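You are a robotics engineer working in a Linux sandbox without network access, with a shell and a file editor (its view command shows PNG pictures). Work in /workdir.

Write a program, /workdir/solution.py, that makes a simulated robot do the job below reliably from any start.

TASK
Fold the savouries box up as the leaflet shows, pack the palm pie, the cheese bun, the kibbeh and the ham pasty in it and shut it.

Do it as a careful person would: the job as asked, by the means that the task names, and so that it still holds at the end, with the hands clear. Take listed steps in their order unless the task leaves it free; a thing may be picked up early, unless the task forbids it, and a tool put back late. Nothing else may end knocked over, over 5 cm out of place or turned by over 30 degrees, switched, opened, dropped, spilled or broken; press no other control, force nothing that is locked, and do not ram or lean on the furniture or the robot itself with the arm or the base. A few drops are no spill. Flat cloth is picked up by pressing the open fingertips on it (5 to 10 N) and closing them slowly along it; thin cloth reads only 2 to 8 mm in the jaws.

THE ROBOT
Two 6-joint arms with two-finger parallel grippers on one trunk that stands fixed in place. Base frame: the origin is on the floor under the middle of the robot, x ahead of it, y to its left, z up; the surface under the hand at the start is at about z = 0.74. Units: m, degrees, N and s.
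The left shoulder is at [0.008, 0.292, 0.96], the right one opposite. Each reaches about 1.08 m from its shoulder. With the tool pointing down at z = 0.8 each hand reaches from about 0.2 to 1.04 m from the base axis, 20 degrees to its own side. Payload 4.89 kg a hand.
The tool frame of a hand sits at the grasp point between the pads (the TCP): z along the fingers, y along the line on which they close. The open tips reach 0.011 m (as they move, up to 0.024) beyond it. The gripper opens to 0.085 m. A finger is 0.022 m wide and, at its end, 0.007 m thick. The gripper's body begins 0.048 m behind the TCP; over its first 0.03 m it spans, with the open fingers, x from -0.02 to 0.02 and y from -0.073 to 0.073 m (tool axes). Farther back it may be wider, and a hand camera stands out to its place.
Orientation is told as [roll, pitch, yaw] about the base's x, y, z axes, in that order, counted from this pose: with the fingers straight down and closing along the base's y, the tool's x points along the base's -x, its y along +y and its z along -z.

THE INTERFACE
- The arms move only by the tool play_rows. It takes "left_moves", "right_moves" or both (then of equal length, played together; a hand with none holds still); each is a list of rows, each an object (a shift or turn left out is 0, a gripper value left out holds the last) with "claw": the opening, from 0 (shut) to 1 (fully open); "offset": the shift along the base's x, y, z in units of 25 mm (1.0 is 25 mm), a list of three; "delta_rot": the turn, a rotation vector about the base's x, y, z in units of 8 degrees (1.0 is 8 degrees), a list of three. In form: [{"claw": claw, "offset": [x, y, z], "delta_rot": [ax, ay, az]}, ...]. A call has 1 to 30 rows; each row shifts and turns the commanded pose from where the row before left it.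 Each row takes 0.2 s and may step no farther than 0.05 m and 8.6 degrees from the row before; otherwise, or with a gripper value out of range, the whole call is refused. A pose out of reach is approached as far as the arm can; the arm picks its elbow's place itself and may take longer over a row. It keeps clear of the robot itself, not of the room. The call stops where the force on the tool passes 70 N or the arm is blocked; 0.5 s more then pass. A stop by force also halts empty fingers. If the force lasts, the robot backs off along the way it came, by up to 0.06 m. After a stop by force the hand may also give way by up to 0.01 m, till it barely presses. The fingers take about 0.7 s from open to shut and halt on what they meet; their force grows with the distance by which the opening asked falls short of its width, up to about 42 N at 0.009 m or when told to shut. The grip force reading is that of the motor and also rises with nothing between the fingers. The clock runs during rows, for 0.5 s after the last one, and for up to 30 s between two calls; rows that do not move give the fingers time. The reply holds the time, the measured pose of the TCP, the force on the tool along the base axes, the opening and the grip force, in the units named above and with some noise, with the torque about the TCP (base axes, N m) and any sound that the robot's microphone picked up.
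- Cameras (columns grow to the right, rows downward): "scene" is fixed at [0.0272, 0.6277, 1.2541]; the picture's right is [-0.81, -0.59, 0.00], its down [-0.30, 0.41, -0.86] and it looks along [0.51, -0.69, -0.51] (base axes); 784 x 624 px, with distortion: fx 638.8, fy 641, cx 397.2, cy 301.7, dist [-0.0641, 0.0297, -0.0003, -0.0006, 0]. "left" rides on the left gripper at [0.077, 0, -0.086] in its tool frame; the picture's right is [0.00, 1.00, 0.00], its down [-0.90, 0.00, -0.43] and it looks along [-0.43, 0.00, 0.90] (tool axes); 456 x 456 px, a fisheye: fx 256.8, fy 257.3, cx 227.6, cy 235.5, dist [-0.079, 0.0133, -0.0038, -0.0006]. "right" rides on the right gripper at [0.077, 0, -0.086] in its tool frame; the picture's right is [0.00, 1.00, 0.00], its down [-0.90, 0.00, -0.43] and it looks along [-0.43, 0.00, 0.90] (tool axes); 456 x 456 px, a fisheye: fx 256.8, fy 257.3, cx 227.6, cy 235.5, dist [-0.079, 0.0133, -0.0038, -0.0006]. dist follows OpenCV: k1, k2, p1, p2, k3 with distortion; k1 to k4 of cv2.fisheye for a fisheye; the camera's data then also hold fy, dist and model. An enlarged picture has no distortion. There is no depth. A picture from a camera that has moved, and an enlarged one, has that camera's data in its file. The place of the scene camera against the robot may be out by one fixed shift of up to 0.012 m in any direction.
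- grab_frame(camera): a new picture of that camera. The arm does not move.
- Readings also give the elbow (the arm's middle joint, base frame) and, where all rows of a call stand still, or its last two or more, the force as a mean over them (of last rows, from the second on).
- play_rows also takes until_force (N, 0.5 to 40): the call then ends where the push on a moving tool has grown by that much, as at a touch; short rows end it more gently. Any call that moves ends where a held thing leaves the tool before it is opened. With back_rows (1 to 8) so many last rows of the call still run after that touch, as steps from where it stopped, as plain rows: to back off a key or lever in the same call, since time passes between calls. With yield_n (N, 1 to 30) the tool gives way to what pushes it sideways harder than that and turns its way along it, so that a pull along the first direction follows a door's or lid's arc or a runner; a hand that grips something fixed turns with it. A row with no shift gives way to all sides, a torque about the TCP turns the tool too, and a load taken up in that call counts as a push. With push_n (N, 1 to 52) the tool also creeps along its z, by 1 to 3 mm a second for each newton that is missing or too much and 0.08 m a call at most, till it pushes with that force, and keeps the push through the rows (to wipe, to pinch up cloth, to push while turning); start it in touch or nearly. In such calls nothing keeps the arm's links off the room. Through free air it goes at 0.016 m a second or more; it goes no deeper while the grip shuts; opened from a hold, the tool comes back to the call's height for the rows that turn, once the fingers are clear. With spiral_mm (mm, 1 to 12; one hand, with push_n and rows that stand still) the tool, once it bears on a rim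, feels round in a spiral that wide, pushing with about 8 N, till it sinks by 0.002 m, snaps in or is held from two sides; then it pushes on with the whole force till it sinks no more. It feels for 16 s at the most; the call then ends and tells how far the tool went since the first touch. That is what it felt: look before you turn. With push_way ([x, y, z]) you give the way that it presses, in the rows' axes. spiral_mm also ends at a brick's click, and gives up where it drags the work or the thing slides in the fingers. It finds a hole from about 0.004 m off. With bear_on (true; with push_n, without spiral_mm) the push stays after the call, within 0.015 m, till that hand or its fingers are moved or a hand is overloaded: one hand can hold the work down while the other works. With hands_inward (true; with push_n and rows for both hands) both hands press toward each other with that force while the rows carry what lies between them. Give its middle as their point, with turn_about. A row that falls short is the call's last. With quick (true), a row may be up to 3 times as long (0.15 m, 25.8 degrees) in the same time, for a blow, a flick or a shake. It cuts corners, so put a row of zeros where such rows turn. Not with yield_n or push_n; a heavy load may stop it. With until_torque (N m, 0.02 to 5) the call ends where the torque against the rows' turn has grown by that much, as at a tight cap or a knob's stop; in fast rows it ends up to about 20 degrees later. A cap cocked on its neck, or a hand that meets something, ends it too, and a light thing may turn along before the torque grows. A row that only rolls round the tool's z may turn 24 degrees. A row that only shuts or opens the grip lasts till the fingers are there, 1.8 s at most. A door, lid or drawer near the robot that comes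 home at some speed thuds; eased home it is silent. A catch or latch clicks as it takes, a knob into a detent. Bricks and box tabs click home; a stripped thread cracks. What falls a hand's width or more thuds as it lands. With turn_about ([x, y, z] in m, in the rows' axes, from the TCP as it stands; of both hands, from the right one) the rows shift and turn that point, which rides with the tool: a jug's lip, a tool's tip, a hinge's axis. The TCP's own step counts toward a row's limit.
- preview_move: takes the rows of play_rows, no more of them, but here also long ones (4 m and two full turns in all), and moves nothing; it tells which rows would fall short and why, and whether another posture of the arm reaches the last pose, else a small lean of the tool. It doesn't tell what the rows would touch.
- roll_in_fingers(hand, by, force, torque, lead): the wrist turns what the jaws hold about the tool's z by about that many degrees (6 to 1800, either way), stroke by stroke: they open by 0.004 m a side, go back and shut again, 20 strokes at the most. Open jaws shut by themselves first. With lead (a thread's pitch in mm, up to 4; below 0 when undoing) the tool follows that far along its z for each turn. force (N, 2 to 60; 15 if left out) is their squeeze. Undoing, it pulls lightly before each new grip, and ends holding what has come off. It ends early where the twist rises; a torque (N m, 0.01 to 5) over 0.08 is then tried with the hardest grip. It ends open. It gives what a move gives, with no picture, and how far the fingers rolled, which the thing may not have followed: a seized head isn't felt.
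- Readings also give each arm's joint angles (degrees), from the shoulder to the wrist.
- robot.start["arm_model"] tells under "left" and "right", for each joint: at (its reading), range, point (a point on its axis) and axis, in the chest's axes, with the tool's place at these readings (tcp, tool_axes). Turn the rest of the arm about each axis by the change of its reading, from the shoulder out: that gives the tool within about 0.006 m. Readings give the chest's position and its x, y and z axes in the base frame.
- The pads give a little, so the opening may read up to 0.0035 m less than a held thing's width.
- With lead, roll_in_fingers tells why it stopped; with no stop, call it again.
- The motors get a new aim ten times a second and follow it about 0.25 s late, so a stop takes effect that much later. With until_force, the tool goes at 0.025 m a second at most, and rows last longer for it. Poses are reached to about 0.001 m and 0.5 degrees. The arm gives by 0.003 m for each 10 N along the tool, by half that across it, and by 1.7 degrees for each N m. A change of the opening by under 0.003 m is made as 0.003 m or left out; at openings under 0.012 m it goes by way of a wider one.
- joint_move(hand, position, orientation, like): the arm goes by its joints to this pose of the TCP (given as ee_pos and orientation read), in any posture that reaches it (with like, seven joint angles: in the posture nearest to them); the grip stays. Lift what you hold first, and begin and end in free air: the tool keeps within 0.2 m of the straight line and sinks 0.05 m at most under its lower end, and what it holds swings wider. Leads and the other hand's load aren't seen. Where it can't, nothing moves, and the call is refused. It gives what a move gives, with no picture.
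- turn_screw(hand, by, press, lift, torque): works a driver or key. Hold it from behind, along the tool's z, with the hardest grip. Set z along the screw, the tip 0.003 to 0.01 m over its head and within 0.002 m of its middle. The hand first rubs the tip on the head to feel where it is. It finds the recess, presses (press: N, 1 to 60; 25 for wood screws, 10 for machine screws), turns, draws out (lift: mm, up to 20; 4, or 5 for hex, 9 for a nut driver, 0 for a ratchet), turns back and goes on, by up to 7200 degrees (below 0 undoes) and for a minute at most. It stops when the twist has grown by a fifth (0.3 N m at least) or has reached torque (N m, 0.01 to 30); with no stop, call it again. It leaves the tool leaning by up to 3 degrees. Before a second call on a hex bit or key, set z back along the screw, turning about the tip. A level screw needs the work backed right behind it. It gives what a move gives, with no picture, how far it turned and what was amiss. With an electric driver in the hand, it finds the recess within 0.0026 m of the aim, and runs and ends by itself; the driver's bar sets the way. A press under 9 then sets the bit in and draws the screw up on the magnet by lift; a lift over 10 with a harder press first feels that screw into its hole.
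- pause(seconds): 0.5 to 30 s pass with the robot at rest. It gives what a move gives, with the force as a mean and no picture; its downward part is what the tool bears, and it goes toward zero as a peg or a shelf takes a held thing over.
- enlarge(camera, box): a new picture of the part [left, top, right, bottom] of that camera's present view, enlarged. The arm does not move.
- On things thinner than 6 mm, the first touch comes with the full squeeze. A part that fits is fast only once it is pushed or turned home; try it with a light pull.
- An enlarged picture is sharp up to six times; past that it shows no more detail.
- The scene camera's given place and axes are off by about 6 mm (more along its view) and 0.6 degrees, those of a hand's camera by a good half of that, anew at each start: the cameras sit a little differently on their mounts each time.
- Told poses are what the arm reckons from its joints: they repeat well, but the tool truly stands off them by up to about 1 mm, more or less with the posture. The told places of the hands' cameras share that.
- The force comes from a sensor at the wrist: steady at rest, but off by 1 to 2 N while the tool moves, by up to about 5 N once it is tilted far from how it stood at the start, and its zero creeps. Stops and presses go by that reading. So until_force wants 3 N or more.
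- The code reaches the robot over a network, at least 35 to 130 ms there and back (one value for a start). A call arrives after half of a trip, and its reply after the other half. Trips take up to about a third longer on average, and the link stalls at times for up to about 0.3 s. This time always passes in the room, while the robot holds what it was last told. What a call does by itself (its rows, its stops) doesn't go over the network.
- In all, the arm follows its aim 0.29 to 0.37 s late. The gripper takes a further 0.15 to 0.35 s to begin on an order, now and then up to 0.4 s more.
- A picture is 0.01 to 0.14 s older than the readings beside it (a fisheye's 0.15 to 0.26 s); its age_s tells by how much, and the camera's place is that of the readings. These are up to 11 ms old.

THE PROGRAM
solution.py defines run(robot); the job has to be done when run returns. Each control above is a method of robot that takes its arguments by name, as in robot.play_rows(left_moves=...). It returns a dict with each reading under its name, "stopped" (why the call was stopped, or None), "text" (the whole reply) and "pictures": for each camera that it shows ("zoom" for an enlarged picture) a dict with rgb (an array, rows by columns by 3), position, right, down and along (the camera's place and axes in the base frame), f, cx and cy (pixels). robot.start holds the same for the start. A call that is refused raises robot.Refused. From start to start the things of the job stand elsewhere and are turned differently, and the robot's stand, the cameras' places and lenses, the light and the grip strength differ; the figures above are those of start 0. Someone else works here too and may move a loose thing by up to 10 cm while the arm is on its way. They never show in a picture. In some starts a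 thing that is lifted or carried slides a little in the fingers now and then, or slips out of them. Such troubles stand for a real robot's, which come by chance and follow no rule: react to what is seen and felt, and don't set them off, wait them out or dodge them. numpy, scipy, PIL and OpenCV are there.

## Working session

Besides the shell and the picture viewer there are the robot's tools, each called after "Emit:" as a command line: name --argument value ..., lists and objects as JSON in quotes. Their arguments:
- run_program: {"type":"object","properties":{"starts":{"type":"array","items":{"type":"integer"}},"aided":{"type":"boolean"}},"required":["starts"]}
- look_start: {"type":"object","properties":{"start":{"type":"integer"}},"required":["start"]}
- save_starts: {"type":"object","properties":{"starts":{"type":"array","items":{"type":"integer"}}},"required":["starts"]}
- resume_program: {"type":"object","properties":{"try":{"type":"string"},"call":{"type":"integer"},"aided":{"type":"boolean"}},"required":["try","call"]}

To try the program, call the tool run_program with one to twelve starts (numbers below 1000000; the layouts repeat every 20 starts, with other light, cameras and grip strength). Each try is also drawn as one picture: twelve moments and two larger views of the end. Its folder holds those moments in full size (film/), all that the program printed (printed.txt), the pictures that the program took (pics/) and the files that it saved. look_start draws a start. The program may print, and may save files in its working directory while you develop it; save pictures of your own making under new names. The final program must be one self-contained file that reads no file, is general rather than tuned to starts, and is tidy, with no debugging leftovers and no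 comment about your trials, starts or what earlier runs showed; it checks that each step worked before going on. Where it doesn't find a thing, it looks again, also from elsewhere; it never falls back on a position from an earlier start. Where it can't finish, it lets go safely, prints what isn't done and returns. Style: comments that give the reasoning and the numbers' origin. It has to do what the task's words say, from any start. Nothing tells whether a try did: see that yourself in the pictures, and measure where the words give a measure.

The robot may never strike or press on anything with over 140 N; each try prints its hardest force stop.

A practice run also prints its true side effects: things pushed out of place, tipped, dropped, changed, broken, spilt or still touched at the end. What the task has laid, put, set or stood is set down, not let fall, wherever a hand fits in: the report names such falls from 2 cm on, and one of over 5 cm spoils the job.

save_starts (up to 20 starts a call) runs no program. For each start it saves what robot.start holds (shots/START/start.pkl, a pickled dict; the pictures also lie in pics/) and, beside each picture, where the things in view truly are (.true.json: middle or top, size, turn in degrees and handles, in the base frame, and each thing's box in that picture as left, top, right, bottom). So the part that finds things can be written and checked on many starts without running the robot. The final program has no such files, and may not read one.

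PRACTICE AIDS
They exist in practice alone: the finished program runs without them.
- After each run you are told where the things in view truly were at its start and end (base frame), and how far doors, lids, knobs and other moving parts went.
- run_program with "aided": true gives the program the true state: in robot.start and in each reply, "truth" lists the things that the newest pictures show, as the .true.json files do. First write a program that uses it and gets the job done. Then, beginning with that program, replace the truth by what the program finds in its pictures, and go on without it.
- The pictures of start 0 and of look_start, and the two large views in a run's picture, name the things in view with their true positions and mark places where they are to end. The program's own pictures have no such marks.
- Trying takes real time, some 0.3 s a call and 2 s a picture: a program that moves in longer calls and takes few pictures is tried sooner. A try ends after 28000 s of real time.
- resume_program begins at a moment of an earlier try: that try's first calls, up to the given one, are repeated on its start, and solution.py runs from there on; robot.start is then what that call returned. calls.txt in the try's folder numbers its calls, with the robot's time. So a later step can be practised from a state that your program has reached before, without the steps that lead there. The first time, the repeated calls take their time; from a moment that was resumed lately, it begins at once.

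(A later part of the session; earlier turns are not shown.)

```bash
cd /workdir && cat src/d_arms.py src/e_paths.py
```

```text
# ----------------------------------------------------------------------------------------------
# Moving: waypoints for the fingertips, played as rows.
# ----------------------------------------------------------------------------------------------

OPEN = 85.0
GIVE = 0.35  # mm that an arm gives for each newton, as measured at the fingertips
WORLD = Box(0, 0, 0)  # the base frame, raised to the table top
SIDE = {'left': 1, 'right': -1}


def tip_depth(width):
    """How far the fingertips reach past the TCP: they swing on links of 57 mm as they open."""
    return np.sqrt(57.15 ** 2 - (width / 2 - 5.5) ** 2) - 32.7


def tool(camera, toward=None, lean=0):
    """Axes of a hand that points down, with its camera to one side and its wrist leaning over."""
    axes = np.stack([camera, np.cross(-Z, camera), -Z], 1)
    return turn(np.cross(Z, toward), lean) @ axes if lean else axes


@dataclass
class Way:
    """A waypoint of the TCP. What is left out stays as it was, so Way() waits for a row."""
    place: np.ndarray = None
    axes: np.ndarray = None
    width: float = None
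    by: np.ndarray = None  # a shift from the waypoint before
    above: float = None  # rise to at least this height
    rows: int = 1  # take at least so many rows (of 0.2 s)
    step: float = 45.0  # and go at most so far in one


def tip_offset(axes, width, finger):
    side = 0 if finger is None else np.sign(finger @ axes[:, 1])
    return axes @ vec(0, side * width / 2, tip_depth(width))


def tip_at(point, axes, width, finger=None, **pace):
    """Put the tip of the pad on the side `finger` at a point; with no finger, the middle of both."""
    return Way(np.array(point, float) - tip_offset(axes, width, finger), axes, width, **pace)


def arm_posture(hand, place, axes):
    """Distance from shoulder to first wrist joint, and the last joint's angle, for world poses.

    From the arm model: the wrist centre is 242 up the tool, the arm's plane passes 134 beside the
    shoulder, and the first wrist joint lies 100 from the centre, square to the tool in that plane.
    """
    side, up = SIDE[hand], -axes[..., 2]
    wrist = place + 242 * up - vec(60, 420 * side, 960)
    radius = np.maximum(np.hypot(wrist[..., 0], wrist[..., 1]), 135)
    plane = np.arctan2(wrist[..., 1], wrist[..., 0]) + side * np.arcsin(134 / radius)
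    lean = np.arctan2(up[..., 0] * np.cos(plane) + up[..., 1] * np.sin(plane), up[..., 2])
    stretch = np.hypot(np.sqrt(radius ** 2 - 134 ** 2) - 100 * np.cos(lean), wrist[..., 2] + 100 * np.sin(lean))
    return stretch, wrap(np.degrees(np.arctan2(-axes[..., 1, 0], -axes[..., 0, 0]) - plane))


class Arms:
    """Both arms, with the aim that each was last given and the newest readings."""

    def __init__(self, robot):
        self.robot, self.readings = robot, robot.start
        self.aims = {hand: self.pose(hand) for hand in HANDS}
        self.widths = dict.fromkeys(HANDS)
        self.loaded = None  # the hand that carries something: no waypoint opens it

    def settle(self, seconds=0.5):
        self.readings = self.robot.pause(seconds=seconds)

    def pose(self, hand):
        angles = Rotation.from_euler('xyz', self.readings[hand + '_orientation'], degrees=True)
        return np.array(self.readings[hand + '_ee_pos']) * 1000, angles.as_matrix() @ tool(-X)

    def opening(self, hand):
        return self.readings[hand + '_gripper_width'] * 1000

    def squeeze(self, hand):
        return self.readings[hand + '_finger_force']

    def force(self, hand, frame):
        return np.array(self.readings[hand + '_force']) @ frame.axes

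    def tip(self, hand, frame, finger=None):
        place, axes = self.pose(hand)
        return frame.to_box(place) + tip_offset(frame.axes.T @ axes, self.opening(hand), finger)

    def path(self, hand, ways, frame):
        """The aim (place, axes, width) for each row along the waypoints."""
        (place, axes), width, path = self.aims[hand], self.widths[hand], []
        for way in ways:
            goal = place.copy() if way.place is None else frame.to_world(way.place)
            if way.by is not None:
                goal += frame.axes @ way.by
            if way.above is not None:
                goal[2] = max(goal[2], TABLE + way.above)
            goal_axes = axes if way.axes is None else frame.axes @ way.axes
            if way.width is not None and hand != self.loaded:
                width = way.width
            # Of the two ways round, take the one that keeps the last joint within its range.
            spin = wrap(np.degrees(np.angle((goal_axes[:2, 0] @ (1, 1j)) / (axes[:2, 0] @ (1, 1j)))))
            twist = arm_posture(hand, goal, goal_axes)[1] - arm_posture(hand, place, axes)[1]
            spin += 360 * round((twist - spin) / 360)
            tilt = Rotation.from_matrix((turn(Z, spin) @ axes).T @ goal_axes).as_rotvec()
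            degrees = abs(spin) + np.degrees(np.linalg.norm(tilt))
            rows = int(np.ceil(max(way.rows, np.linalg.norm(goal - place) / way.step, degrees / 8.4) - 1e-6))
            for share in np.arange(1, rows + 1) / rows:
                between = turn(Z, spin * share) @ axes @ Rotation.from_rotvec(tilt * share).as_matrix()
                path.append((place + (goal - place) * share, between, width))
            place, axes = goal, goal_axes
        return path

    def play(self, paths, **options):
        """One call of play_rows."""
        moves, kept = {}, (dict(self.aims), dict(self.widths))
        for hand, path in paths.items():
            rows = moves[hand + '_moves'] = []
            for place, axes, width in path:
                before, before_axes = self.aims[hand]
                change = Rotation.from_matrix(axes @ before_axes.T).as_rotvec()
                rows.append({'offset': list((place - before) / 25), 'delta_rot': list(np.degrees(change) / 8)})
                if width is not None and width != self.widths[hand]:
                    rows[-1]['claw'] = min(1.0, width / 85.3)
                self.aims[hand], self.widths[hand] = (place, axes), width
        try:
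            self.readings = self.robot.play_rows(**moves, **options)
        except self.robot.Refused as refusal:
            self.aims, self.widths = kept
            raise Trouble(f'the robot refused a move ({refusal})') from refusal
        if self.readings['stopped'] or 'out of reach' in self.readings['text']:
            self.forget_aims()

    def forget_aims(self):
        """After a stop the robot goes on from where the hands are, not from where they were sent."""
        self.aims = {hand: self.pose(hand) for hand in HANDS}
        self.widths = dict.fromkeys(HANDS)

    def move(self, ways, frame):
        """Play waypoints for one hand or for both together; gives all that the robot replied."""
        paths = {hand: self.path(hand, ways.get(hand) or [Way()], frame) for hand in HANDS}
        length = max(map(len, paths.values()))
        paths = {hand: path + path[-1:] * (length - len(path)) for hand, path in paths.items()}
        done, replies, restarts = 0, '', 0
        while done < length:
            self.play({hand: path[done:done + 30] for hand, path in paths.items()})
            text = self.readings['text']
            replies += text
            if 'held thing left' in text and restarts < 6:
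                # Card that springs off the fingers counts as that too. The caller checks the result.
                done += int(re.search(r'in row (\d+)', text).group(1)) - 1
                restarts += 1
            elif self.readings['stopped'] or 'out of reach' in text:
                raise Trouble(f"a move fell short ({self.readings['stopped'] or 'out of reach'})")
            else:
                done += 30
        return replies


# ----------------------------------------------------------------------------------------------
# The fingers' paths for each fold, in the box frame.
#
# The card is light, so one hand presses it to the table while the other folds. A crease gives at
# about 0.18 N m and springs back to about 0.62 * (the angle it was bent to - 15), so each is bent
# well past where it has to stay. The front hand works from the -y end, the back hand from +y.
# ----------------------------------------------------------------------------------------------

FRONT, BACK = -1, 1
RISE = Way(above=125)  # with the TCP this high the fingertips pass over the walls


def park(end, away=0, height=190):
    """Above its own end of the box, where a hand's camera sees all of it."""
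    y = -140 - away if end == FRONT else 260
    return [Way(above=height - 20), Way(vec(0, y, height), tool(Y * end), OPEN)]


@dataclass(eq=False)
class Hold:
    """Shut fingers pressed on the card at x = 0, with the wrist leaning out of the other's way."""
    y: float
    end: int
    lean: float
    camera: np.ndarray
    press: float = 42

    def at(self, z, **pace):
        return tip_at((0, self.y, CARD + z), tool(self.camera, Y * self.end, self.lean), 0, **pace)

    def path(self):
        return [self.at(125), self.at(15), self.at(5), self.at(-5, step=7)]


SIDE_HOLDS = {end: Hold(45 * end, end, 22, Y * end) for end in (FRONT, BACK)}
BACK_HOLD = Hold(45, BACK, 30, -X)  # edgewise, to pass between the two back ears
LID_HOLD, BASE_HOLD = Hold(165, FRONT, 22, -Y), Hold(0, FRONT, 15, -Y, 35)


@dataclass
class Lever:
    """A panel that lies flat, to be raised by the pad of the outer finger.

    No finger gets under card on a table. The pad is pressed against the panel's edge instead, hard
    enough for friction to carry the edge up. The crease then stays bent a little, and there is
    room to push from beneath.
    """
    name: object
    crease: np.ndarray
    out: np.ndarray
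    length: float
    camera: np.ndarray
    width: float = 47  # keeps the other finger, which the lean lifts, off the card

    def pad(self, r, z, lean=6, **pace):
        """The pad's tip `r` outside the crease and `z` above the table."""
        return tip_at(self.crease + self.out * r + Z * z, tool(self.camera, self.out, lean), self.width,
                      self.out, **pace)

    def hover(self):
        return self.pad(self.length + 8, 130)

    def press_edge(self, depth):
        edge = self.length
        return [RISE, self.hover(), self.pad(edge + 8, 12), self.pad(edge + 8, 4),
                self.pad(edge + 7, -0.7, rows=2), self.pad(edge - depth, -0.7, step=5)]

    def lift(self, top, squeeze, z):
        """Carry the edge round the crease, aiming `squeeze` inside its circle and a little ahead."""
        return [self.pad((self.length - squeeze - min(1.5, a / 6)) * cs(a)[0],
                         z + (self.length - squeeze * 0.8) * cs(a)[1] + min(1.5, a * 0.35))
                for a in np.arange(0, top + 0.1, 2.5)]

    def get_under(self, top):
        edge = self.length
        return [self.pad(edge * cs(top)[0] + 8, edge * cs(top)[1] + 1, rows=2),
                self.pad(edge + 5, edge * cs(top)[1] * 0.6), self.pad(edge + 5, 2.5, rows=2), self.pad(edge, 2.5)]

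    def bend(self, angle, raised=0, **pace):
        """Where the pad holds the panel at an angle: first under its edge, then tip on its back."""
        c, s = cs(angle)
        if angle < 84:
            below, lead = np.interp(angle, (10, 84), (7, 10)), np.interp(angle, (10, 45, 75), (4, 3, 0))
            r, z = self.length * c + 1.5 * s - lead - 0.1 * below, 1.5 + self.length * s - below
        else:
            r, z = (self.length - 9) * c + 1.5 * s, 1.5 + (self.length - 9) * s - 1.5 * c
        return self.pad(r, z + raised, **pace)

    def push_over(self, peak):
        return [self.bend(a) for a in (*range(10, 45, 5), *range(45, peak - 3, 9), peak)]

    def push_again(self, rest, peak, dwell):
        """Bend a panel that stands at `rest` once more, and hold it there: the crease creeps."""
        first = int(np.clip(rest - 25, 10, 70))
        return [RISE, self.bend(first, 100), self.bend(first, 20), self.bend(first, step=10),
                *[self.bend(a) for a in range(first + 8, peak - 6, 9)], self.bend(peak, rows=3), Way(rows=dwell)]

    def let_back(self, peak):
        return [*[self.bend(a) for a in np.arange(peak - 15, 0.62 * peak - 35, -15)], Way(by=Z * 30), RISE]

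    def outline(self, peak):
        return self.press_edge(8) + self.push_over(peak)


def side_lever(sx, end):
    return Lever(('side', sx), vec(HALF * sx, 35 * end, 0), X * sx, WALL, Y * end)


def wing_lever(sx):
    return Lever(('wing', sx), vec(LID_HALF * sx, 240, 0), X * sx, 46, Y)


FLAP_LEVER = Lever('flap', vec(0, LID_END, 0), Y, 45.4, -X)
INNER_LEVER = Lever('inner wall', vec(0, -138, 0), -Y, 56, X)
FRONT_LEVER = Lever('front wall', vec(0, -HALF, 0), -Y, 112.4, X)
LID_LEVER = Lever('lid', vec(0, HALF, 0), Y, 207.9, -X, OPEN)


def ear_path(sx, sy, side=62):
    """Sweep an ear in with the back of the inner finger, then pinch it flat against its side.

    The push is low down and far out on the ear. Else the side, whose crease is already broken,
    would give way instead.
    """
    def at(inward, along, width, z=20, lean=8, **pace):
        leaning = turn(np.cross(Z, X * sx), lean) @ vec(-inward * sx, along * sy, z)
        return tip_at(vec(HALF * sx, EAR * sy, 1.5) + leaning, tool(Y * sy, X * sx, lean), width, -X * sx, **pace)

    # It starts upright and nearly shut, which keeps the wrist close to the box. The fingers lag
    # behind the arm, so they get time wherever the opening changes.
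    clear = -WALL * cs(side)[0] - 21
    return [RISE, at(clear, 52, 14, 110, 0), Way(rows=2), at(clear, 52, 14, 25, 0), at(clear, 52, 14, 12, 0),
            at(-14, 52, 14, 9, step=10), at(2, 51, 14, 8, step=8), at(15, 43, 14, 10, step=8),
            at(22, 32, 14, 16, step=8), at(22, 28, 50, rows=4), Way(rows=4), at(24, -24, 50, step=10),
            Way(rows=2), at(10.5, -26, 12, rows=4), Way(rows=4),
            at(24, -24, 50, rows=4), at(24, -24, 50, 70, step=20), RISE]


def front_chain(wall, top, inner, r=52.5):
    """(Outward, up) from the front crease to a point `r` along the inner wall, at these bends."""
    return vec(0, 1.5) + 53 * vec(*cs(wall)) + 6.9 * vec(*cs(wall + top)) + r * vec(*cs(wall + top + inner))


def raise_front_path():
    """Push the lifted inner wall round till the front wall, which follows it, stands up."""
    def at(wall, rest, below, push):
        c, s = cs(wall + rest)
        if wall + rest < 90:
            r, z = front_chain(wall, 0.4 * rest, 0.6 * rest) - vec(0.1, 1) * below
        else:
            r, z = front_chain(wall, 0.4 * rest, 0.6 * rest, 52.5 - below)
        return FRONT_LEVER.pad(r + 1.5 * s - 0.4 * push + 1, z - 1.5 * c)

    pad, edge = FRONT_LEVER.pad, FRONT_LEVER.length + 1
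    return [pad(106, 40, rows=2), pad(edge + 3, 24), pad(edge + 5, 2.5, rows=2), pad(edge, 2.5),
            *[at(0, a, np.interp(a, (10, 50), (7, 13)), np.interp(a, (10, 50), (10, 4))) for a in range(10, 56, 5)],
            Way(rows=2), *[at(a, 55 - 0.1 * a, 13, 3) for a in range(4, 21, 4)],
            *[at(a, 55 - 0.2 * a, 13, 3) for a in range(25, 46, 5)],
            *[at(a, 55 - 0.25 * a, 13 + 0.2 * (a - 45), 2) for a in range(52, 95, 7)]]


def crease_top_path():
    """Lean the front wall in on the ears and push just above its top, to break the upper crease."""
    def at(wall, top, inner, r, push=0, **pace):
        behind = vec(*cs(wall + top + inner + 90)) * (1.5 - 0.4 * push)
        return FRONT_LEVER.pad(*(front_chain(wall, top, inner, r) - behind), 16, **pace)

    return [at(75, 3, 25, 30, step=10), at(75, 3, 25, 10, step=10), at(85, 5, 25, 9), at(95, 6, 28, 9),
            at(103, 8, 30, 9, 3), at(109, 12, 34, 9, 8), Way(rows=3),
            at(109, 22, 36, 10, 10), at(109, 32, 36, 12, 10), at(109, 42, 36, 14, 9), Way(rows=3),
            at(109, 52, 34, 16, 8), at(109, 62, 32, 18, 7), at(109, 70, 30, 20, 6), Way(rows=6),
            at(100, 55, 25, 20), at(85, 45, 20, 20), at(70, 35, 18, 20), at(55, 25, 15, 20), at(40, 25, 15, 20),
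            Way(by=Z * 70), Way(above=150)]


def nudge_path(sx, reach=88):
    """Push a side in again: the ears and the front wall have spread it."""
    def at(x, z, **pace):
        return tip_at((x * sx, -30, z), tool(-Y), 0, **pace)
    return [RISE, at(130, 115), at(130, 38), at(reach, 38, step=12), Way(rows=3), at(125, 38, step=12), at(125, 115)]


def brace_path():
    """Stand both sides upright by pressing down on the bevels of the two back ears at once."""
    def at(angle, dz, **pace):
        c, s = cs(angle)
        x, z = HALF + 47.2 * c - 48 * s, 1.5 + 47.2 * s + 48 * c
        return tip_at((0, EAR, z + dz), tool(Y), min(OPEN, 2 * (x - 7)), **pace)

    return [RISE, at(73, 50), at(73, 8), at(73, 0, step=4), *[at(a, -2) for a in range(75, 88, 3)],
            at(90, -3), at(92, -10, rows=3), Way(rows=2)]


def roll_path():
    """Take the front wall between the fingers and close them, rolling the inner wall down inside."""
    def at(r, z, lean, width, finger=-Y, **pace):
        return tip_at((0, -HALF - r, z), tool(X, -Y, lean), width, finger, **pace)

    def span(wall, top, inner, down, r, **pace):
        # The outer tip on the front wall, `down` from its top; the inner tip on the inner wall.
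        outer = vec(0, 1.5) + (53 - down) * vec(*cs(wall)) + 1.5 * vec(*cs(wall - 90))
        gap = front_chain(wall, top, inner, r) + 1.5 * vec(*cs(wall + top + inner - 90)) - outer
        return at(*outer, np.degrees(np.arctan2(gap[1], -gap[0])), np.hypot(*gap), **pace)

    def pinch(y, z, lean):
        # The inner tip at (y, z) from the front crease, the outer pad on the wall's top edge.
        return at(-y, z, -lean, (y + 1.5) * cs(lean)[0] + (54.5 - z) * cs(lean)[1], Y, rows=2)

    return [Way(above=150), at(85, 120, 35, 38), at(75, 40, 35, 38), at(50, 43, 35, 38, step=8),
            span(70, 45, 25, 2, 30, step=6), span(80, 58, 25, 6, 30, rows=2), span(87, 75, 25, 10, 30, rows=2),
            Way(rows=3), span(90, 90, 20, 14, 31, rows=2), span(90, 90, 32, 19, 32, rows=2),
            pinch(31.3, 32.2, 2), pinch(26.7, 28, 7), pinch(22.2, 25.2, 10), Way(rows=3),
            pinch(19.5, 25.3, 8.5), pinch(16.8, 25.5, 7), pinch(14.7, 26, 5), pinch(12.7, 26.3, 3.5), Way(rows=4),
            pinch(10, 26.8, 1.5), pinch(8, 27, 0), Way(rows=5), at(-3.3, 27, 0, 5, None, rows=4), Way(rows=2)]


def seat_way(z, x=-55, y=-77, **pace):
    """Shut fingers on the top of the front wall, beside the hand that pinches it."""
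    return tip_at((x, y, z), tool(-X, -X, 30), 0, **pace)


def seat_path():
    return [Way(by=Z * 20, step=8), RISE, tip_at((-50, 70, 105), tool(-X), 0), seat_way(78, -58, -10),
            seat_way(70), seat_way(56, step=4), seat_way(50, step=3), Way()]


def lid_way(angle, squeeze=0, z=0):
    """The pad on the lid's far edge while lid and back wall turn as one."""
    c, s = cs(angle)
    radius = LID_LEVER.length - squeeze * np.interp(angle, (15, 40), (1, 0))
    return LID_LEVER.pad(radius * c + 1.5 * s, z + radius * s - np.interp(angle, (10, 30, 90), (0, 3, 12)))


def lid_edge_path():
    """Come down beyond the raised flap, then slide in under it to the lid's far edge."""
    pad, edge = LID_LEVER.pad, LID_LEVER.length
    return [RISE, pad(edge + 42, 110), pad(edge + 42, 20), pad(edge + 42, 4, step=8), pad(edge + 10, 4, step=8),
            pad(edge + 8, -0.5, rows=2), pad(edge - 5, -0.5, step=5)]


def back_wall_path():
    """Get behind the half-raised lid, run down its back and push the back wall itself upright."""
    def at(y, z, lean=0, **pace):
        return tip_at((0, y + 11, z), tool(Y, Y, lean), 40, **pace)

    return [Way(above=170), at(310, 170), at(325, 40), at(275, 45, step=10),
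            *[at(HALF + 203 * cs(a)[0], 203 * cs(a)[1] - 25) for a in range(30, 79, 6)],
            at(122, 140, 15, step=10), at(124, 90, 22, step=10), at(128, 25, 22, step=10),
            at(100, 25, 22, step=6), at(88, 32, 18, step=4), at(81, 38, 15, step=3), Way(rows=12),
            at(95, 35, 18, step=5), at(170, 50, 18, step=12), at(240, 70, 10, step=15), at(260, 170)]


def front_way(y, z, lean, **pace):
    """The front hand, wide open, with the sides of its fingertips toward the box."""
    c, s = cs(lean)
    return tip_at((0, y - 11 * c, z - 11 * s), tool(-Y, -Y, lean), 70, **pace)


def straddle_way(lid, back=1, z=40, **pace):
    """The back hand astride the rear corner: one tip on the back wall, the other on the lid."""
    c, s = cs(lid)
    lean = 90 - lid + np.degrees(np.arcsin((1.5 * (1 - c) + (54.7 - z) * s) / OPEN))
    return tip_at((0, HALF + 1.5 + back, z), tool(-X, Y, lean), OPEN, Y, **pace)


def straddle_path():
    return [straddle_way(48, 170, 120), straddle_way(48, 150), straddle_way(48, 100, step=12),
            straddle_way(48, 30, step=8), straddle_way(48, step=6)]


def side_grip_way(sx, end, z=22, width=2, **pace):
    """Fingers round the middle of a raised side: the one handle that the flat card offers."""
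    return tip_at((HALF * sx, -10, z), tool(Y * end), width, **pace)
```

```bash
cd /workdir && cat src/c_vision.py src/f_plan.py
```

```text
# ----------------------------------------------------------------------------------------------
# Seeing: the white card is told from the teal table by colour, and the model is laid on its edges.
# ----------------------------------------------------------------------------------------------

TEAL_STEP = 0.48  # log of (green + blue) / red is this much higher on the table than on the card
MOUNT_ERROR = {'scene': (6, 0.6), 'left': (4, 0.4), 'right': (4, 0.4)}  # from the task


class View:
    """A picture, its camera, and the correction of that camera's mount (shift and turn)."""

    def __init__(self, camera, picture, mount):
        self.camera, self.picture, self.mount = camera, picture, mount
        self.place = np.array(picture['position']) * 1000
        self.axes = np.stack([picture[k] for k in ('right', 'down', 'along')], 1)
        self.rgb = np.asarray(picture['rgb'], np.float32)
        red, cyan = self.rgb[..., 0] + 10, self.rgb[..., 1:].mean(2) + 10
        ratio, light = np.log(cyan / red), self.rgb.mean(2)
        # The table fills much of any picture, so it gives the colour cast and the exposure.
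        table = (ratio > 0.15) & (light > 50)
        if table.sum() < 500:
            table = light > 50
        level = np.percentile(ratio[table], 70)
        self.light = light / np.median(light[table])  # table 1, card 1.6, the hands under 0.5
        self.teal = (ratio - level) / TEAL_STEP + 1  # table 1, card 0, food and floor below
        blue = cv2.blur(np.log((self.rgb[..., 2] + 10) / (self.rgb[..., 1] + 10)), (3, 3))
        self.blue = blue - np.median(blue[table & (self.teal > 0.8)])  # the arms' caps are at 0.2
        self.bare = (self.teal > 0.68) & (self.light > 0.5) & (abs(self.blue) < 0.1)
        self.card = (abs(self.teal) < 0.45) & (self.light > 0.7)
        # Linear in the pixel values, and zero on card in any shade: blur leaves its edges in place.
        self.tint = cyan - red * np.exp(level - TEAL_STEP)
        # Change of shade and of colour from pixel to pixel, by columns and by rows, off the hands.
        shades = cv2.GaussianBlur(np.float32(np.dstack([np.log(self.light + 0.1), ratio])), (0, 0), 0.8)
        off_hands = cv2.dilate(cv2.morphologyEx(np.uint8(self.light < 0.45), cv2.MORPH_OPEN, np.ones((5, 5))), np.ones((9, 9))) == 0
        self.slopes = np.dstack(np.gradient(shades, axis=(1, 0))) * off_hands[..., None]

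    def project(self, points, mount=None):
        """Pixels of world points; those behind the lens or beyond its field fall off the picture."""
        mount = self.mount if mount is None else mount
        tilt = Rotation.from_rotvec(np.radians(mount[3:])).as_matrix()
        x, y, z = np.moveaxis(((points - self.place) @ self.axes - mount[:3]) @ tilt, -1, 0)
        k, off = self.picture['dist'], np.hypot(x, y) + 1e-9
        angle = np.minimum(np.arctan2(off, z), 1.2)
        if self.picture['model'] == 'fisheye':
            scale = angle * np.polyval([*k[3::-1], 1], angle ** 2) / off
            u, v = x * scale, y * scale
        else:
            u, v = x / off * np.tan(angle), y / off * np.tan(angle)
            r2 = np.minimum(u * u + v * v, 1.5)
            scale = np.polyval([k[4], k[1], k[0], 1], r2)
            u, v = (u * scale + 2 * k[2] * u * v + k[3] * (r2 + 2 * u * u),
                    v * scale + 2 * k[3] * u * v + k[2] * (r2 + 2 * v * v))
        p = self.picture
        return np.stack([p['f'] * u + p['cx'], p['fy'] * v + p['cy']], -1)

    def at(self, image, pixels):
        pixels = np.asarray(pixels, np.float32)
        return cv2.remap(image.astype(np.float32), pixels[..., 0], pixels[..., 1], cv2.INTER_LINEAR)

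    def cover(self, rings):
        """Mask of the pixels covered by flat polygons."""
        mask = np.zeros(self.light.shape, np.uint8)
        pixels = np.int32(np.round(self.project(np.vstack(rings)) * 8))
        for ring in np.split(pixels, np.cumsum([len(r) for r in rings])[:-1]):
            cv2.fillPoly(mask, [ring], 1, shift=3)
        return mask


def find_edges(view, box, reach):
    """Pair points on the model's silhouette with card-to-table edges up to `reach` pixels off.

    Gives the points (panel numbers and flat coordinates), the edges' pixels and their normals.
    """
    frames, found = box.frames(), []
    for number, name in enumerate(PANELS):
        axes, shift = frames[name]
        points, normals = RIMS[name]
        eye = (view.place - shift) @ axes
        for z, face in ((0, -Z), (CARD, Z)):
            # An edge is on a panel's silhouette if just one of the two faces it joins is seen.
            sight = eye - points - Z * z
            keep = (sight @ face > 0) != (np.sum(sight * normals, 1) > 0)
            flat, normal = points[keep] + Z * z, normals[keep]
            near = np.stack([flat, flat + np.cross(Z, normal), flat + normal + face], 1)
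            found.append((np.full(len(flat), number), flat, near @ axes.T + shift))
    numbers, flat, near = map(np.concatenate, zip(*found))
    pixel, along, outward = np.moveaxis(view.project(near), 1, 0)
    normal = (along - pixel)[:, ::-1] * (1, -1)
    normal *= np.sign(np.sum(normal * (outward - pixel), 1))[:, None]
    normal /= np.linalg.norm(normal, axis=1, keepdims=True) + 1e-9

    def profile(image, steps):
        return view.at(image, pixel[:, None] + normal[:, None] * steps[:, None])

    clear = profile(view.cover(box.faces()), vec(2, 3, 4.5)).max(1) < 0.5
    steps = np.arange(-reach - 3, reach + 3.1, 0.5)
    tint, teal, light = (profile(image, steps) for image in (view.tint, view.teal, view.light))
    inside, outside = slice(0, -12), slice(12, None)  # three pixels to either side of each place
    is_edge = ((teal[:, outside] > 0.65) & (teal[:, outside] - teal[:, inside] > 0.4)
               & (teal[:, inside] > -0.5) & (np.minimum(light[:, inside], light[:, outside]) > 0.5))
    rise = (tint[:, 8:-4] - tint[:, 4:-8]) * is_edge * (1 - 0.3 * abs(steps[6:-6]) / reach)
    best = rise.argmax(1)
    window = np.take_along_axis(tint, best[:, None] + np.arange(13), 1)
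    low, high = window[:, :2].mean(1), window[:, -2:].mean(1)
    share = np.clip((window - low[:, None]) / np.maximum(high - low, 1)[:, None], 0, 1)
    offset = steps[best + 6] + (0.5 - share).sum(1) * 0.5
    good = clear & (rise.max(1) > 8) & (best > 0) & (best < rise.shape[1] - 1)
    return numbers[good], flat[good], (pixel + normal * offset[:, None])[good], normal[good]


@dataclass
class Fit:
    box: Box
    edges: int  # how many edge points agree with it
    doubt: dict  # standard error of 'x', 'y', 'yaw' and of each crease that was left free


def fit_box(box, views, loose=(), slack=3, calibrate=False, reaches=(10, 5, 3, 2)):
    """Move the model, and bend its `loose` creases, till its silhouette lies on the edges seen.

    With `calibrate` the cameras' mounts are corrected along with it: a blank of known size, seen
    with the hand turned several ways, fixes all six errors of a mount.
    """
    mounts = {view.camera: view.mount for view in views} if calibrate else {}
    names = ['x', 'y', 'yaw', *loose]
    start = vec(box.x, box.y, box.yaw, *(box.bend.get(n, 0) for n in loose), *np.zeros(6 * len(mounts)))
    spread = vec(30, 30, 10, *[slack] * len(loose), *np.repeat([MOUNT_ERROR[c] for c in mounts], 3))
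    values = vec(*start[:len(names)], *np.ravel(list(mounts.values())))

    def unpack(v):
        return (Box(*v[:3], {**box.bend, **dict(zip(loose, v[3:]))}),
                dict(zip(mounts, v[len(names):].reshape(-1, 6))))

    def misses(v, edges):
        model, trial = unpack(v)
        frames = model.frames()
        axes, shifts = (np.array([frames[name][i] for name in PANELS]) for i in (0, 1))
        return np.concatenate([
            np.sum(normal * (view.project(np.einsum('nij,nj->ni', axes[n], flat) + shifts[n],
                                          trial.get(view.camera)) - pixel), 1)
            for view, (n, flat, pixel, normal) in zip(views, edges)])

    for reach in reaches:
        edges = [find_edges(view, unpack(values)[0], reach) for view in views]
        miss = misses(values, edges)
        slopes = np.stack([misses(values + step, edges) - miss for step in np.eye(len(values)) * 0.01], 1) * 100
        change = np.zeros(len(values))
        for _ in range(6):
            # Wrong pairs fade out. Neighbours share their errors, so each counts as 1.5 px.
            weight = 1 / (1 + ((miss + slopes @ change) / (reach / 3)) ** 2) ** 2 / 1.5 ** 2
            normal = slopes.T * weight @ slopes + np.diag(spread ** -2.0)
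            change = -np.linalg.solve(normal, slopes.T @ (weight * miss) + (values - start) / spread ** 2)
        values += change
        for camera, mount in unpack(values)[1].items():
            mounts[camera][:] = mount
    doubt = dict(zip(names, np.sqrt(np.diag(np.linalg.inv(normal)))))
    return Fit(unpack(values)[0], int(np.sum(abs(miss + slopes @ change) < 1)), doubt)


# A map of the table in cells of 4 mm, over all that the arms reach. Rows run along y.
CELL, CORNER = 4.0, vec(0, -800)
CELLS = np.stack([*np.meshgrid(np.arange(0, 1200, CELL), np.arange(-800, 1000, CELL)),
                  np.full((450, 300), TABLE)], -1)


def table_map(views):
    """For each cell, how many views show bare table there and how many something like card."""
    counts = np.zeros((2, *CELLS.shape[:2]), np.float32)
    for view in views:
        pixels = view.project(CELLS)
        counts += [view.at(mask, pixels) > 0.6 for mask in (view.bare, view.card)]
    return counts


def match_shape(evidence, rings, yaws):
    """Where a flat shape best covers +1 on the map and has -1 round it: score (1 at best), x, y, yaw."""
    size = int(max(np.linalg.norm(ring[:, :2], axis=1).max() for ring in rings) / CELL) + 6
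    padded = cv2.copyMakeBorder(np.float32(evidence), *[size] * 4, cv2.BORDER_CONSTANT)
    best = (-1, 0, 0, 0)
    for yaw in yaws:
        shape = np.zeros((2 * size + 1,) * 2, np.uint8)
        for ring in rings:
            corners = ring[:, :2] @ turn(Z, yaw)[:2, :2].T / CELL + size
            cv2.fillPoly(shape, [np.int32(np.round(corners))], 1)
        kernel = np.ones((9, 9), np.uint8)
        within, around = shape - cv2.erode(shape, kernel), cv2.dilate(shape, kernel) - shape
        pattern = 0.15 * shape / shape.sum() + 0.35 * within / within.sum() - 0.5 * around / around.sum()
        _, score, _, cell = cv2.minMaxLoc(cv2.matchTemplate(padded, np.float32(pattern), cv2.TM_CCORR))
        best = max(best, (score, *(CORNER + vec(*cell) * CELL), yaw))
    return best


def outline_evidence(view, rims, settled):
    """How well a picture shows each of many outlines (from Box.rims), in mm of clear edge.

    A raised panel often stands before other card or the floor. Its brown cut edge and its shade
    still show, so any kind of edge counts, but little where the `settled` panels account for it.
    """
    explained = np.zeros(view.light.shape, np.uint8)
    dashes = np.stack([settled[0] + (settled[1] - settled[0]) * mm for mm in (-2.5, 2.5)], 1)
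    cv2.polylines(explained, np.int32(np.round(view.project(dashes))), False, 1, 4)
    pixel, along = np.moveaxis(view.project(rims), 1, 0)
    length = np.linalg.norm(along - pixel, axis=-1) + 1e-9
    way = (along - pixel) / length[..., None]
    slopes = view.at(view.slopes, pixel).reshape(*length.shape, 2, 2)
    across, lengthwise = (np.linalg.norm(np.einsum('...i,...ij->...j', w, slopes), axis=-1)
                          for w in (way[..., ::-1] * (1, -1), way))
    edge = np.clip((across - lengthwise) / 0.06, 0, 1)
    evidence = edge * (1 - 0.7 * view.at(explained, pixel)) - (1 - edge) * view.at(view.bare, pixel)
    return np.sum(evidence * np.minimum(length, 1), 1) * 2.5


def sweep_creases(box, aims, views):
    """Bend creases, from the base outward, to where their panels' outlines show best.

    None stays much past the bend that was aimed at. A narrow wall is easily mistaken, so four
    guesses are kept for the next panel to decide.
    """
    unknown, guesses = [name for name in PANELS if name in aims], [(0, box)]
    while unknown:
        name = unknown.pop(0)
        angles = np.arange(-4, aims[name] + 35, 1.5)
        riders, adrift = [name], set(unknown)
        for other, panel in PANELS.items():
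            if panel.parent in adrift:
                adrift.add(other)
            elif panel.parent in riders and other not in adrift:
                riders.append(other)
        further = []
        for score, guess in guesses:
            rims = np.array([guess.bent({name: angle}).rims(riders) for angle in angles])
            settled = guess.rims([other for other in PANELS if other not in (*riders, *adrift)])
            worth = score + sum(outline_evidence(view, rims, settled) for view in views)
            # Where little is seen, the expected bend stands.
            worth -= 1.2 * np.minimum(abs(angles - box.bend.get(name, 0)), 40)
            peaks = np.flatnonzero(worth == maximum_filter1d(worth, 7))
            further += [(worth[i], guess.bent({name: angles[i]})) for i in peaks]
        guesses = sorted(further, key=lambda entry: -entry[0])[:4 if adrift else 1]
    return guesses[0][1]


def share_on_bare(box, views):
    """The share of the model that lies where the pictures show bare table: near 0 if it is right."""
    inside = [view.bare[cv2.erode(view.cover(box.faces()), np.ones((5, 5), np.uint8)) > 0] for view in views]
    return np.concatenate(inside + [[True]]).mean()


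def search_box(box, view):
    """Find the box anywhere on the table, from the shape that it hides as seen from one camera."""
    cast = [box.to_box(view.place + (ring - view.place) * (view.place[2] - TABLE) / (view.place[2] - ring[:, 2:]))
            for ring in box.faces()]
    bare, card = table_map([view])
    return Box(*match_shape(card - bare, cast, box.yaw + np.arange(-60, 61, 4))[1:], box.bend)


def oblong(half_x, half_y):
    return vec(half_x, half_y) * [(1, 1), (-1, 1), (-1, -1), (1, -1)]


class Room:
    """What limits the work: the table's edges, the tray, and the leaflet leaning on its stand."""
    TRAY = 90, 90, 36  # half sizes, and the height with the food on it
    LEAFLET = 96.5, 210, 265  # its board rises from the edge at -x and leans back 1 in 2

    def __init__(self):
        self.edges = self.tray = self.leaflet = None

    def update(self, views, box):
        """Whatever these views do not show well stays where it was last seen."""
        taken = np.zeros(CELLS.shape[:2], np.uint8)
        for ring in box.faces():
            cv2.fillPoly(taken, [np.int32((ring[:, :2] - CORNER) / CELL)], 1)
        if self.edges is None:
            # The table is the hull of the bare patch round the box, as the hands see it from above.
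            bare = np.uint8(table_map([v for v in views if v.camera in HANDS])[0] > 0)
            bare = cv2.morphologyEx(bare, cv2.MORPH_OPEN, np.ones((3, 3), np.uint8))
            labels = cv2.connectedComponents(bare | cv2.dilate(taken, np.ones((7, 7), np.uint8)))[1]
            self.edges = ConvexHull(CELLS[(labels == labels[taken > 0][0]) & (bare > 0)][:, :2]).equations
        # A cell that any view shows bare is free, whatever hides it from the others.
        bare, card = table_map(views)
        evidence = np.where(bare + taken > 0, -1, np.sign(card)) * (self.on_table(CELLS) > 0)
        score, *pose = match_shape(evidence, [oblong(*self.TRAY[:2])], range(-45, 45, 3))
        if score > 0.6:
            self.tray = Box(*pose)
        score, *pose = match_shape(evidence, [oblong(*self.LEAFLET[:2])], range(-90, 90, 2))
        if score > 0.45:
            self.leaflet = Box(*pose)
            if self.leaflet.to_box(box.origin)[0] > 0:
                self.leaflet.yaw += 180

    def on_table(self, points):
        """How far inside the table's edges points are."""
        return -np.max(points[..., :2] @ self.edges[:, :2].T + self.edges[:, 2], -1)

    def clearance(self, points):
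        """How far points are from the tray and the leaflet."""
        x, y, z = np.moveaxis(self.tray.to_box(points), -1, 0)
        tray = np.maximum(np.maximum(abs(x), abs(y)) - self.TRAY[0], z - self.TRAY[2])
        x, y, z = np.moveaxis(self.leaflet.to_box(points), -1, 0)
        deep, wide, high = self.LEAFLET
        return np.minimum(tray, np.max([z / 2 - x - deep, x - deep, abs(y) - wide, z - high], 0))


# Typical (teal, blue) of things in the pictures. Brightness is left out: the hands cast shadows.
# The second orange is the gloss on the pie.
COLOURS = (('table', 1, 0), ('grey', 0, 0), ('orange', -1.4, -0.8), ('orange', -1.05, -0.55),
           ('yellow', -0.57, -0.39), ('brown', -1.06, -0.28))


@dataclass(frozen=True)
class Food:
    name: str
    colour: str
    length: float
    width: float
    waist: float  # the height above its foot at which it is widest
    touch: float  # the opening at which the pads begin to press it
    slot: tuple  # x, y and the way of its long axis in the box

    @property
    def round(self):
        return self.length < self.width + 5


# The slots leave 9 mm between the things, the opened fingers and the room that wings and flap take.
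FOODS = (Food('palm pie', 'orange', 54, 53, 21, 50.5, (27, -23, 47)),
         Food('cheese bun', 'yellow', 45, 45, 14, 42.5, (25, 35, 75)),
         Food('kibbeh', 'brown', 62, 33, 14, 33.3, (-33, -32, 52)),
         Food('ham pasty', 'orange', 62, 37, 10, 37, (-32, 30, 51)))


def colour_mask(view, *colours):
    nearest = np.argmin([np.hypot(view.teal - teal, 1.5 * (view.blue - blue))
                         for _, teal, blue in COLOURS], 0)
    return np.array([name in colours for name, _, _ in COLOURS])[nearest]


def find_food(view, food, foot, room):
    """Where a thing whose foot is at this height lies, with x along its length; None if unseen."""
    mask, level = colour_mask(view, food.colour), Z * (foot + food.waist)
    evidence = (2 * view.at(mask, view.project(CELLS + level)) - 1) * (room.on_table(CELLS) > 0)
    half = vec(food.length, food.width) / 2
    outline = np.stack(cs(np.arange(0, 360, 15)), 1) * half
    grid = np.stack([*np.mgrid[-42:43, -42:43], np.zeros((85, 85))], -1)
    within = np.sum((grid[..., :2] / (half + 7)) ** 2, -1) < 1
    for _ in range(2):
        score, *pose = match_shape(evidence, [outline], [0] if food.round else range(0, 180, 15))
        if score < 0.55:
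            break
        place = Box(*pose)
        for _ in range(3):
            points = place.to_world(grid) + level
            points = points[within & (view.at(mask, view.project(points)) > 0.5)][:, :2]
            spreads, axes = np.linalg.eigh(np.cov(points.T))
            place = Box(*points.mean(0), np.degrees(np.arctan2(axes[1, 1], axes[0, 1])))
        # An ellipse is four standard deviations across. Its width tells the pasty from the pie.
        if abs(4 * np.sqrt(spreads[0]) - food.width) < 8:
            return place
        evidence[np.linalg.norm(CELLS - place.origin, axis=-1) < 30] = -1
    return None


# ----------------------------------------------------------------------------------------------
# Planning: where the box has to stand for the hands to reach round it and touch nothing else.
# ----------------------------------------------------------------------------------------------

def hands_for(yaw):
    """Which hand works from which end of the box: each from the end nearer to it."""
    return {FRONT: 'right', BACK: 'left'} if cs(yaw)[0] > 0 else {FRONT: 'left', BACK: 'right'}


def skew(yaw):
    """How far the box is from lying square before the robot, where the arms cross least."""
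    return abs(wrap(2 * yaw)) / 2


def hand_corners(way):
    """The outermost points of a hand: fingers, knuckles, their flare, the body and the camera."""
    half, tip = way.width / 2, tip_depth(way.width)
    corners = [(x, y * side, z) for side in (-1, 1) for x, y, z in (
        (11, half + 14, tip - 3), (-11, half + 14, tip - 3), (0, half + 32, tip - 44),
        (14, 63 + 0.3 * half, -72), (-14, 63 + 0.3 * half, -72),
        (100, 15, -86), (-55, 15, -85), (40, 40, -200), (-40, 40, -200))]
    return way.place + np.array(corners) @ way.axes.T


def hand_gap(points, way):
    """How far the nearest of these points is from a hand's fingers, knuckles, body and camera."""
    half, tip = way.width / 2, tip_depth(way.width)
    local = (points - way.place) @ way.axes
    local[:, 1] = abs(local[:, 1])
    blocks = (((-11, half, tip - 42), (11, half + 14, tip)),
              ((-14, half, tip - 60), (14, half + 32, tip - 42)),
              ((-20, 0, -100), (20, 76, -48)), ((-55, 0, -400), (100, 40, -85)))
    return min(np.maximum(low - local, local - high).max(1).min() for low, high in blocks)


def thinned(rows, cell):
    return rows[np.unique(np.round(rows / cell), axis=0, return_index=True)[1]]


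def card_points(box):
    """Points round all the panels as they are bent now, in the box frame."""
    return thinned(box.to_box(np.vstack(box.faces()[::2])), 14)


def upright_points(box):
    """Points all over the card that stands up from the table, in the world."""
    points = np.vstack([ring.mean(0) + (ring - ring.mean(0)) * share
                        for ring in box.faces()[1::2] for share in (1, 0.7, 0.4, 0.1)])
    return thinned(points[points[:, 2] > TABLE + 10], 5)


def placed(points, poses):
    """Points of the box frame in the world, for each of many poses (x, y, yaw)."""
    c, s = (v[:, None] for v in cs(poses[:, 2]))
    x, y, z = points.T
    return np.stack([poses[:, :1] + c * x - s * y, poses[:, 1:2] + s * x + c * y, TABLE + z + 0 * c], -1)


@dataclass
class Needs:
    """What a step needs: the waypoints of the hand at each end, and table under part of the card."""
    ways: dict
    borne_to: float = HALF  # the card has to lie on the table from the front crease to this y

    def margin(self, room, box, poses):
        """For poses (x, y, yaw) of the box, the mm to spare at the tightest spot."""
        borne = np.array([(x, y, 0) for x in (-60, 60) for y in (-HALF, self.borne_to)])
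        margin = room.on_table(placed(borne, poses)).min(1)
        turns, corners = Rotation.from_euler('z', poses[:, 2:], degrees=True).as_matrix(), []
        for end, ways in self.ways.items():
            ways = [way for way in ways if way.place is not None]
            ways = list({tuple(np.round(way.place / 12)): way for way in ways}.values())
            near = np.flatnonzero(margin > -30)
            tcp = placed(np.array([way.place for way in ways]), poses[near])
            stretch, twist = arm_posture(hands_for(box.yaw)[end], tcp, turns[near, None] @ [way.axes for way in ways])
            # The wrist meets the shoulder under 160, the arm is straight at 817, the last joint
            # stops at 175, and the arms' shelf ends about 200 ahead of the base.
            spare = [stretch - 160, (805 - stretch) / 2, (173 - abs(twist)) * 3, tcp[..., 0] - 230]
            margin[near] = np.minimum(margin[near], np.min(spare, (0, 2)))
            corners += [corner for way in ways for corner in hand_corners(way)]
        # The card may lie closer to other things than a hand may pass them.
        for points, bonus in ((thinned(np.array(corners), 14), 0), (card_points(box), 10)):
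            near = np.flatnonzero(margin > -10)
            margin[near] = np.minimum(margin[near], room.clearance(placed(points, poses[near])).min(1) + bonus)
        return margin


def best_place(room, box, needs):
    """A pose that serves as many of the coming steps as any and can be slid to."""
    here = vec(box.x, box.y, box.yaw)
    square = 180 * round(box.yaw / 180)
    poses = np.array([(x, y, square + yaw) for x in range(330, 720, 10) for y in range(-150, 500, 15)
                      for yaw in range(-35, 36, 5)], float)
    margin = needs[0].margin(room, box, poses)
    for later in needs[1:]:
        keep = margin > 18
        both = np.minimum(margin[keep], later.margin(room, box, poses[keep]))
        if both.max(initial=0) <= 18:
            break
        poses, margin = poses[keep], both
    worth = (np.minimum(margin, 32) - 0.15 * skew(poses[:, 2])
             - 0.02 * np.linalg.norm((poses - here) * (1, 1, 2), axis=1))
    points = card_points(box)
    for index in np.argsort(-worth)[:400]:
        gaps = room.clearance(placed(points, np.linspace(here, poses[index], 12))).min(1)
        if gaps.min() > min(gaps[0] - 1, 5):
            return Box(*poses[index], box.bend)
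    return box
```

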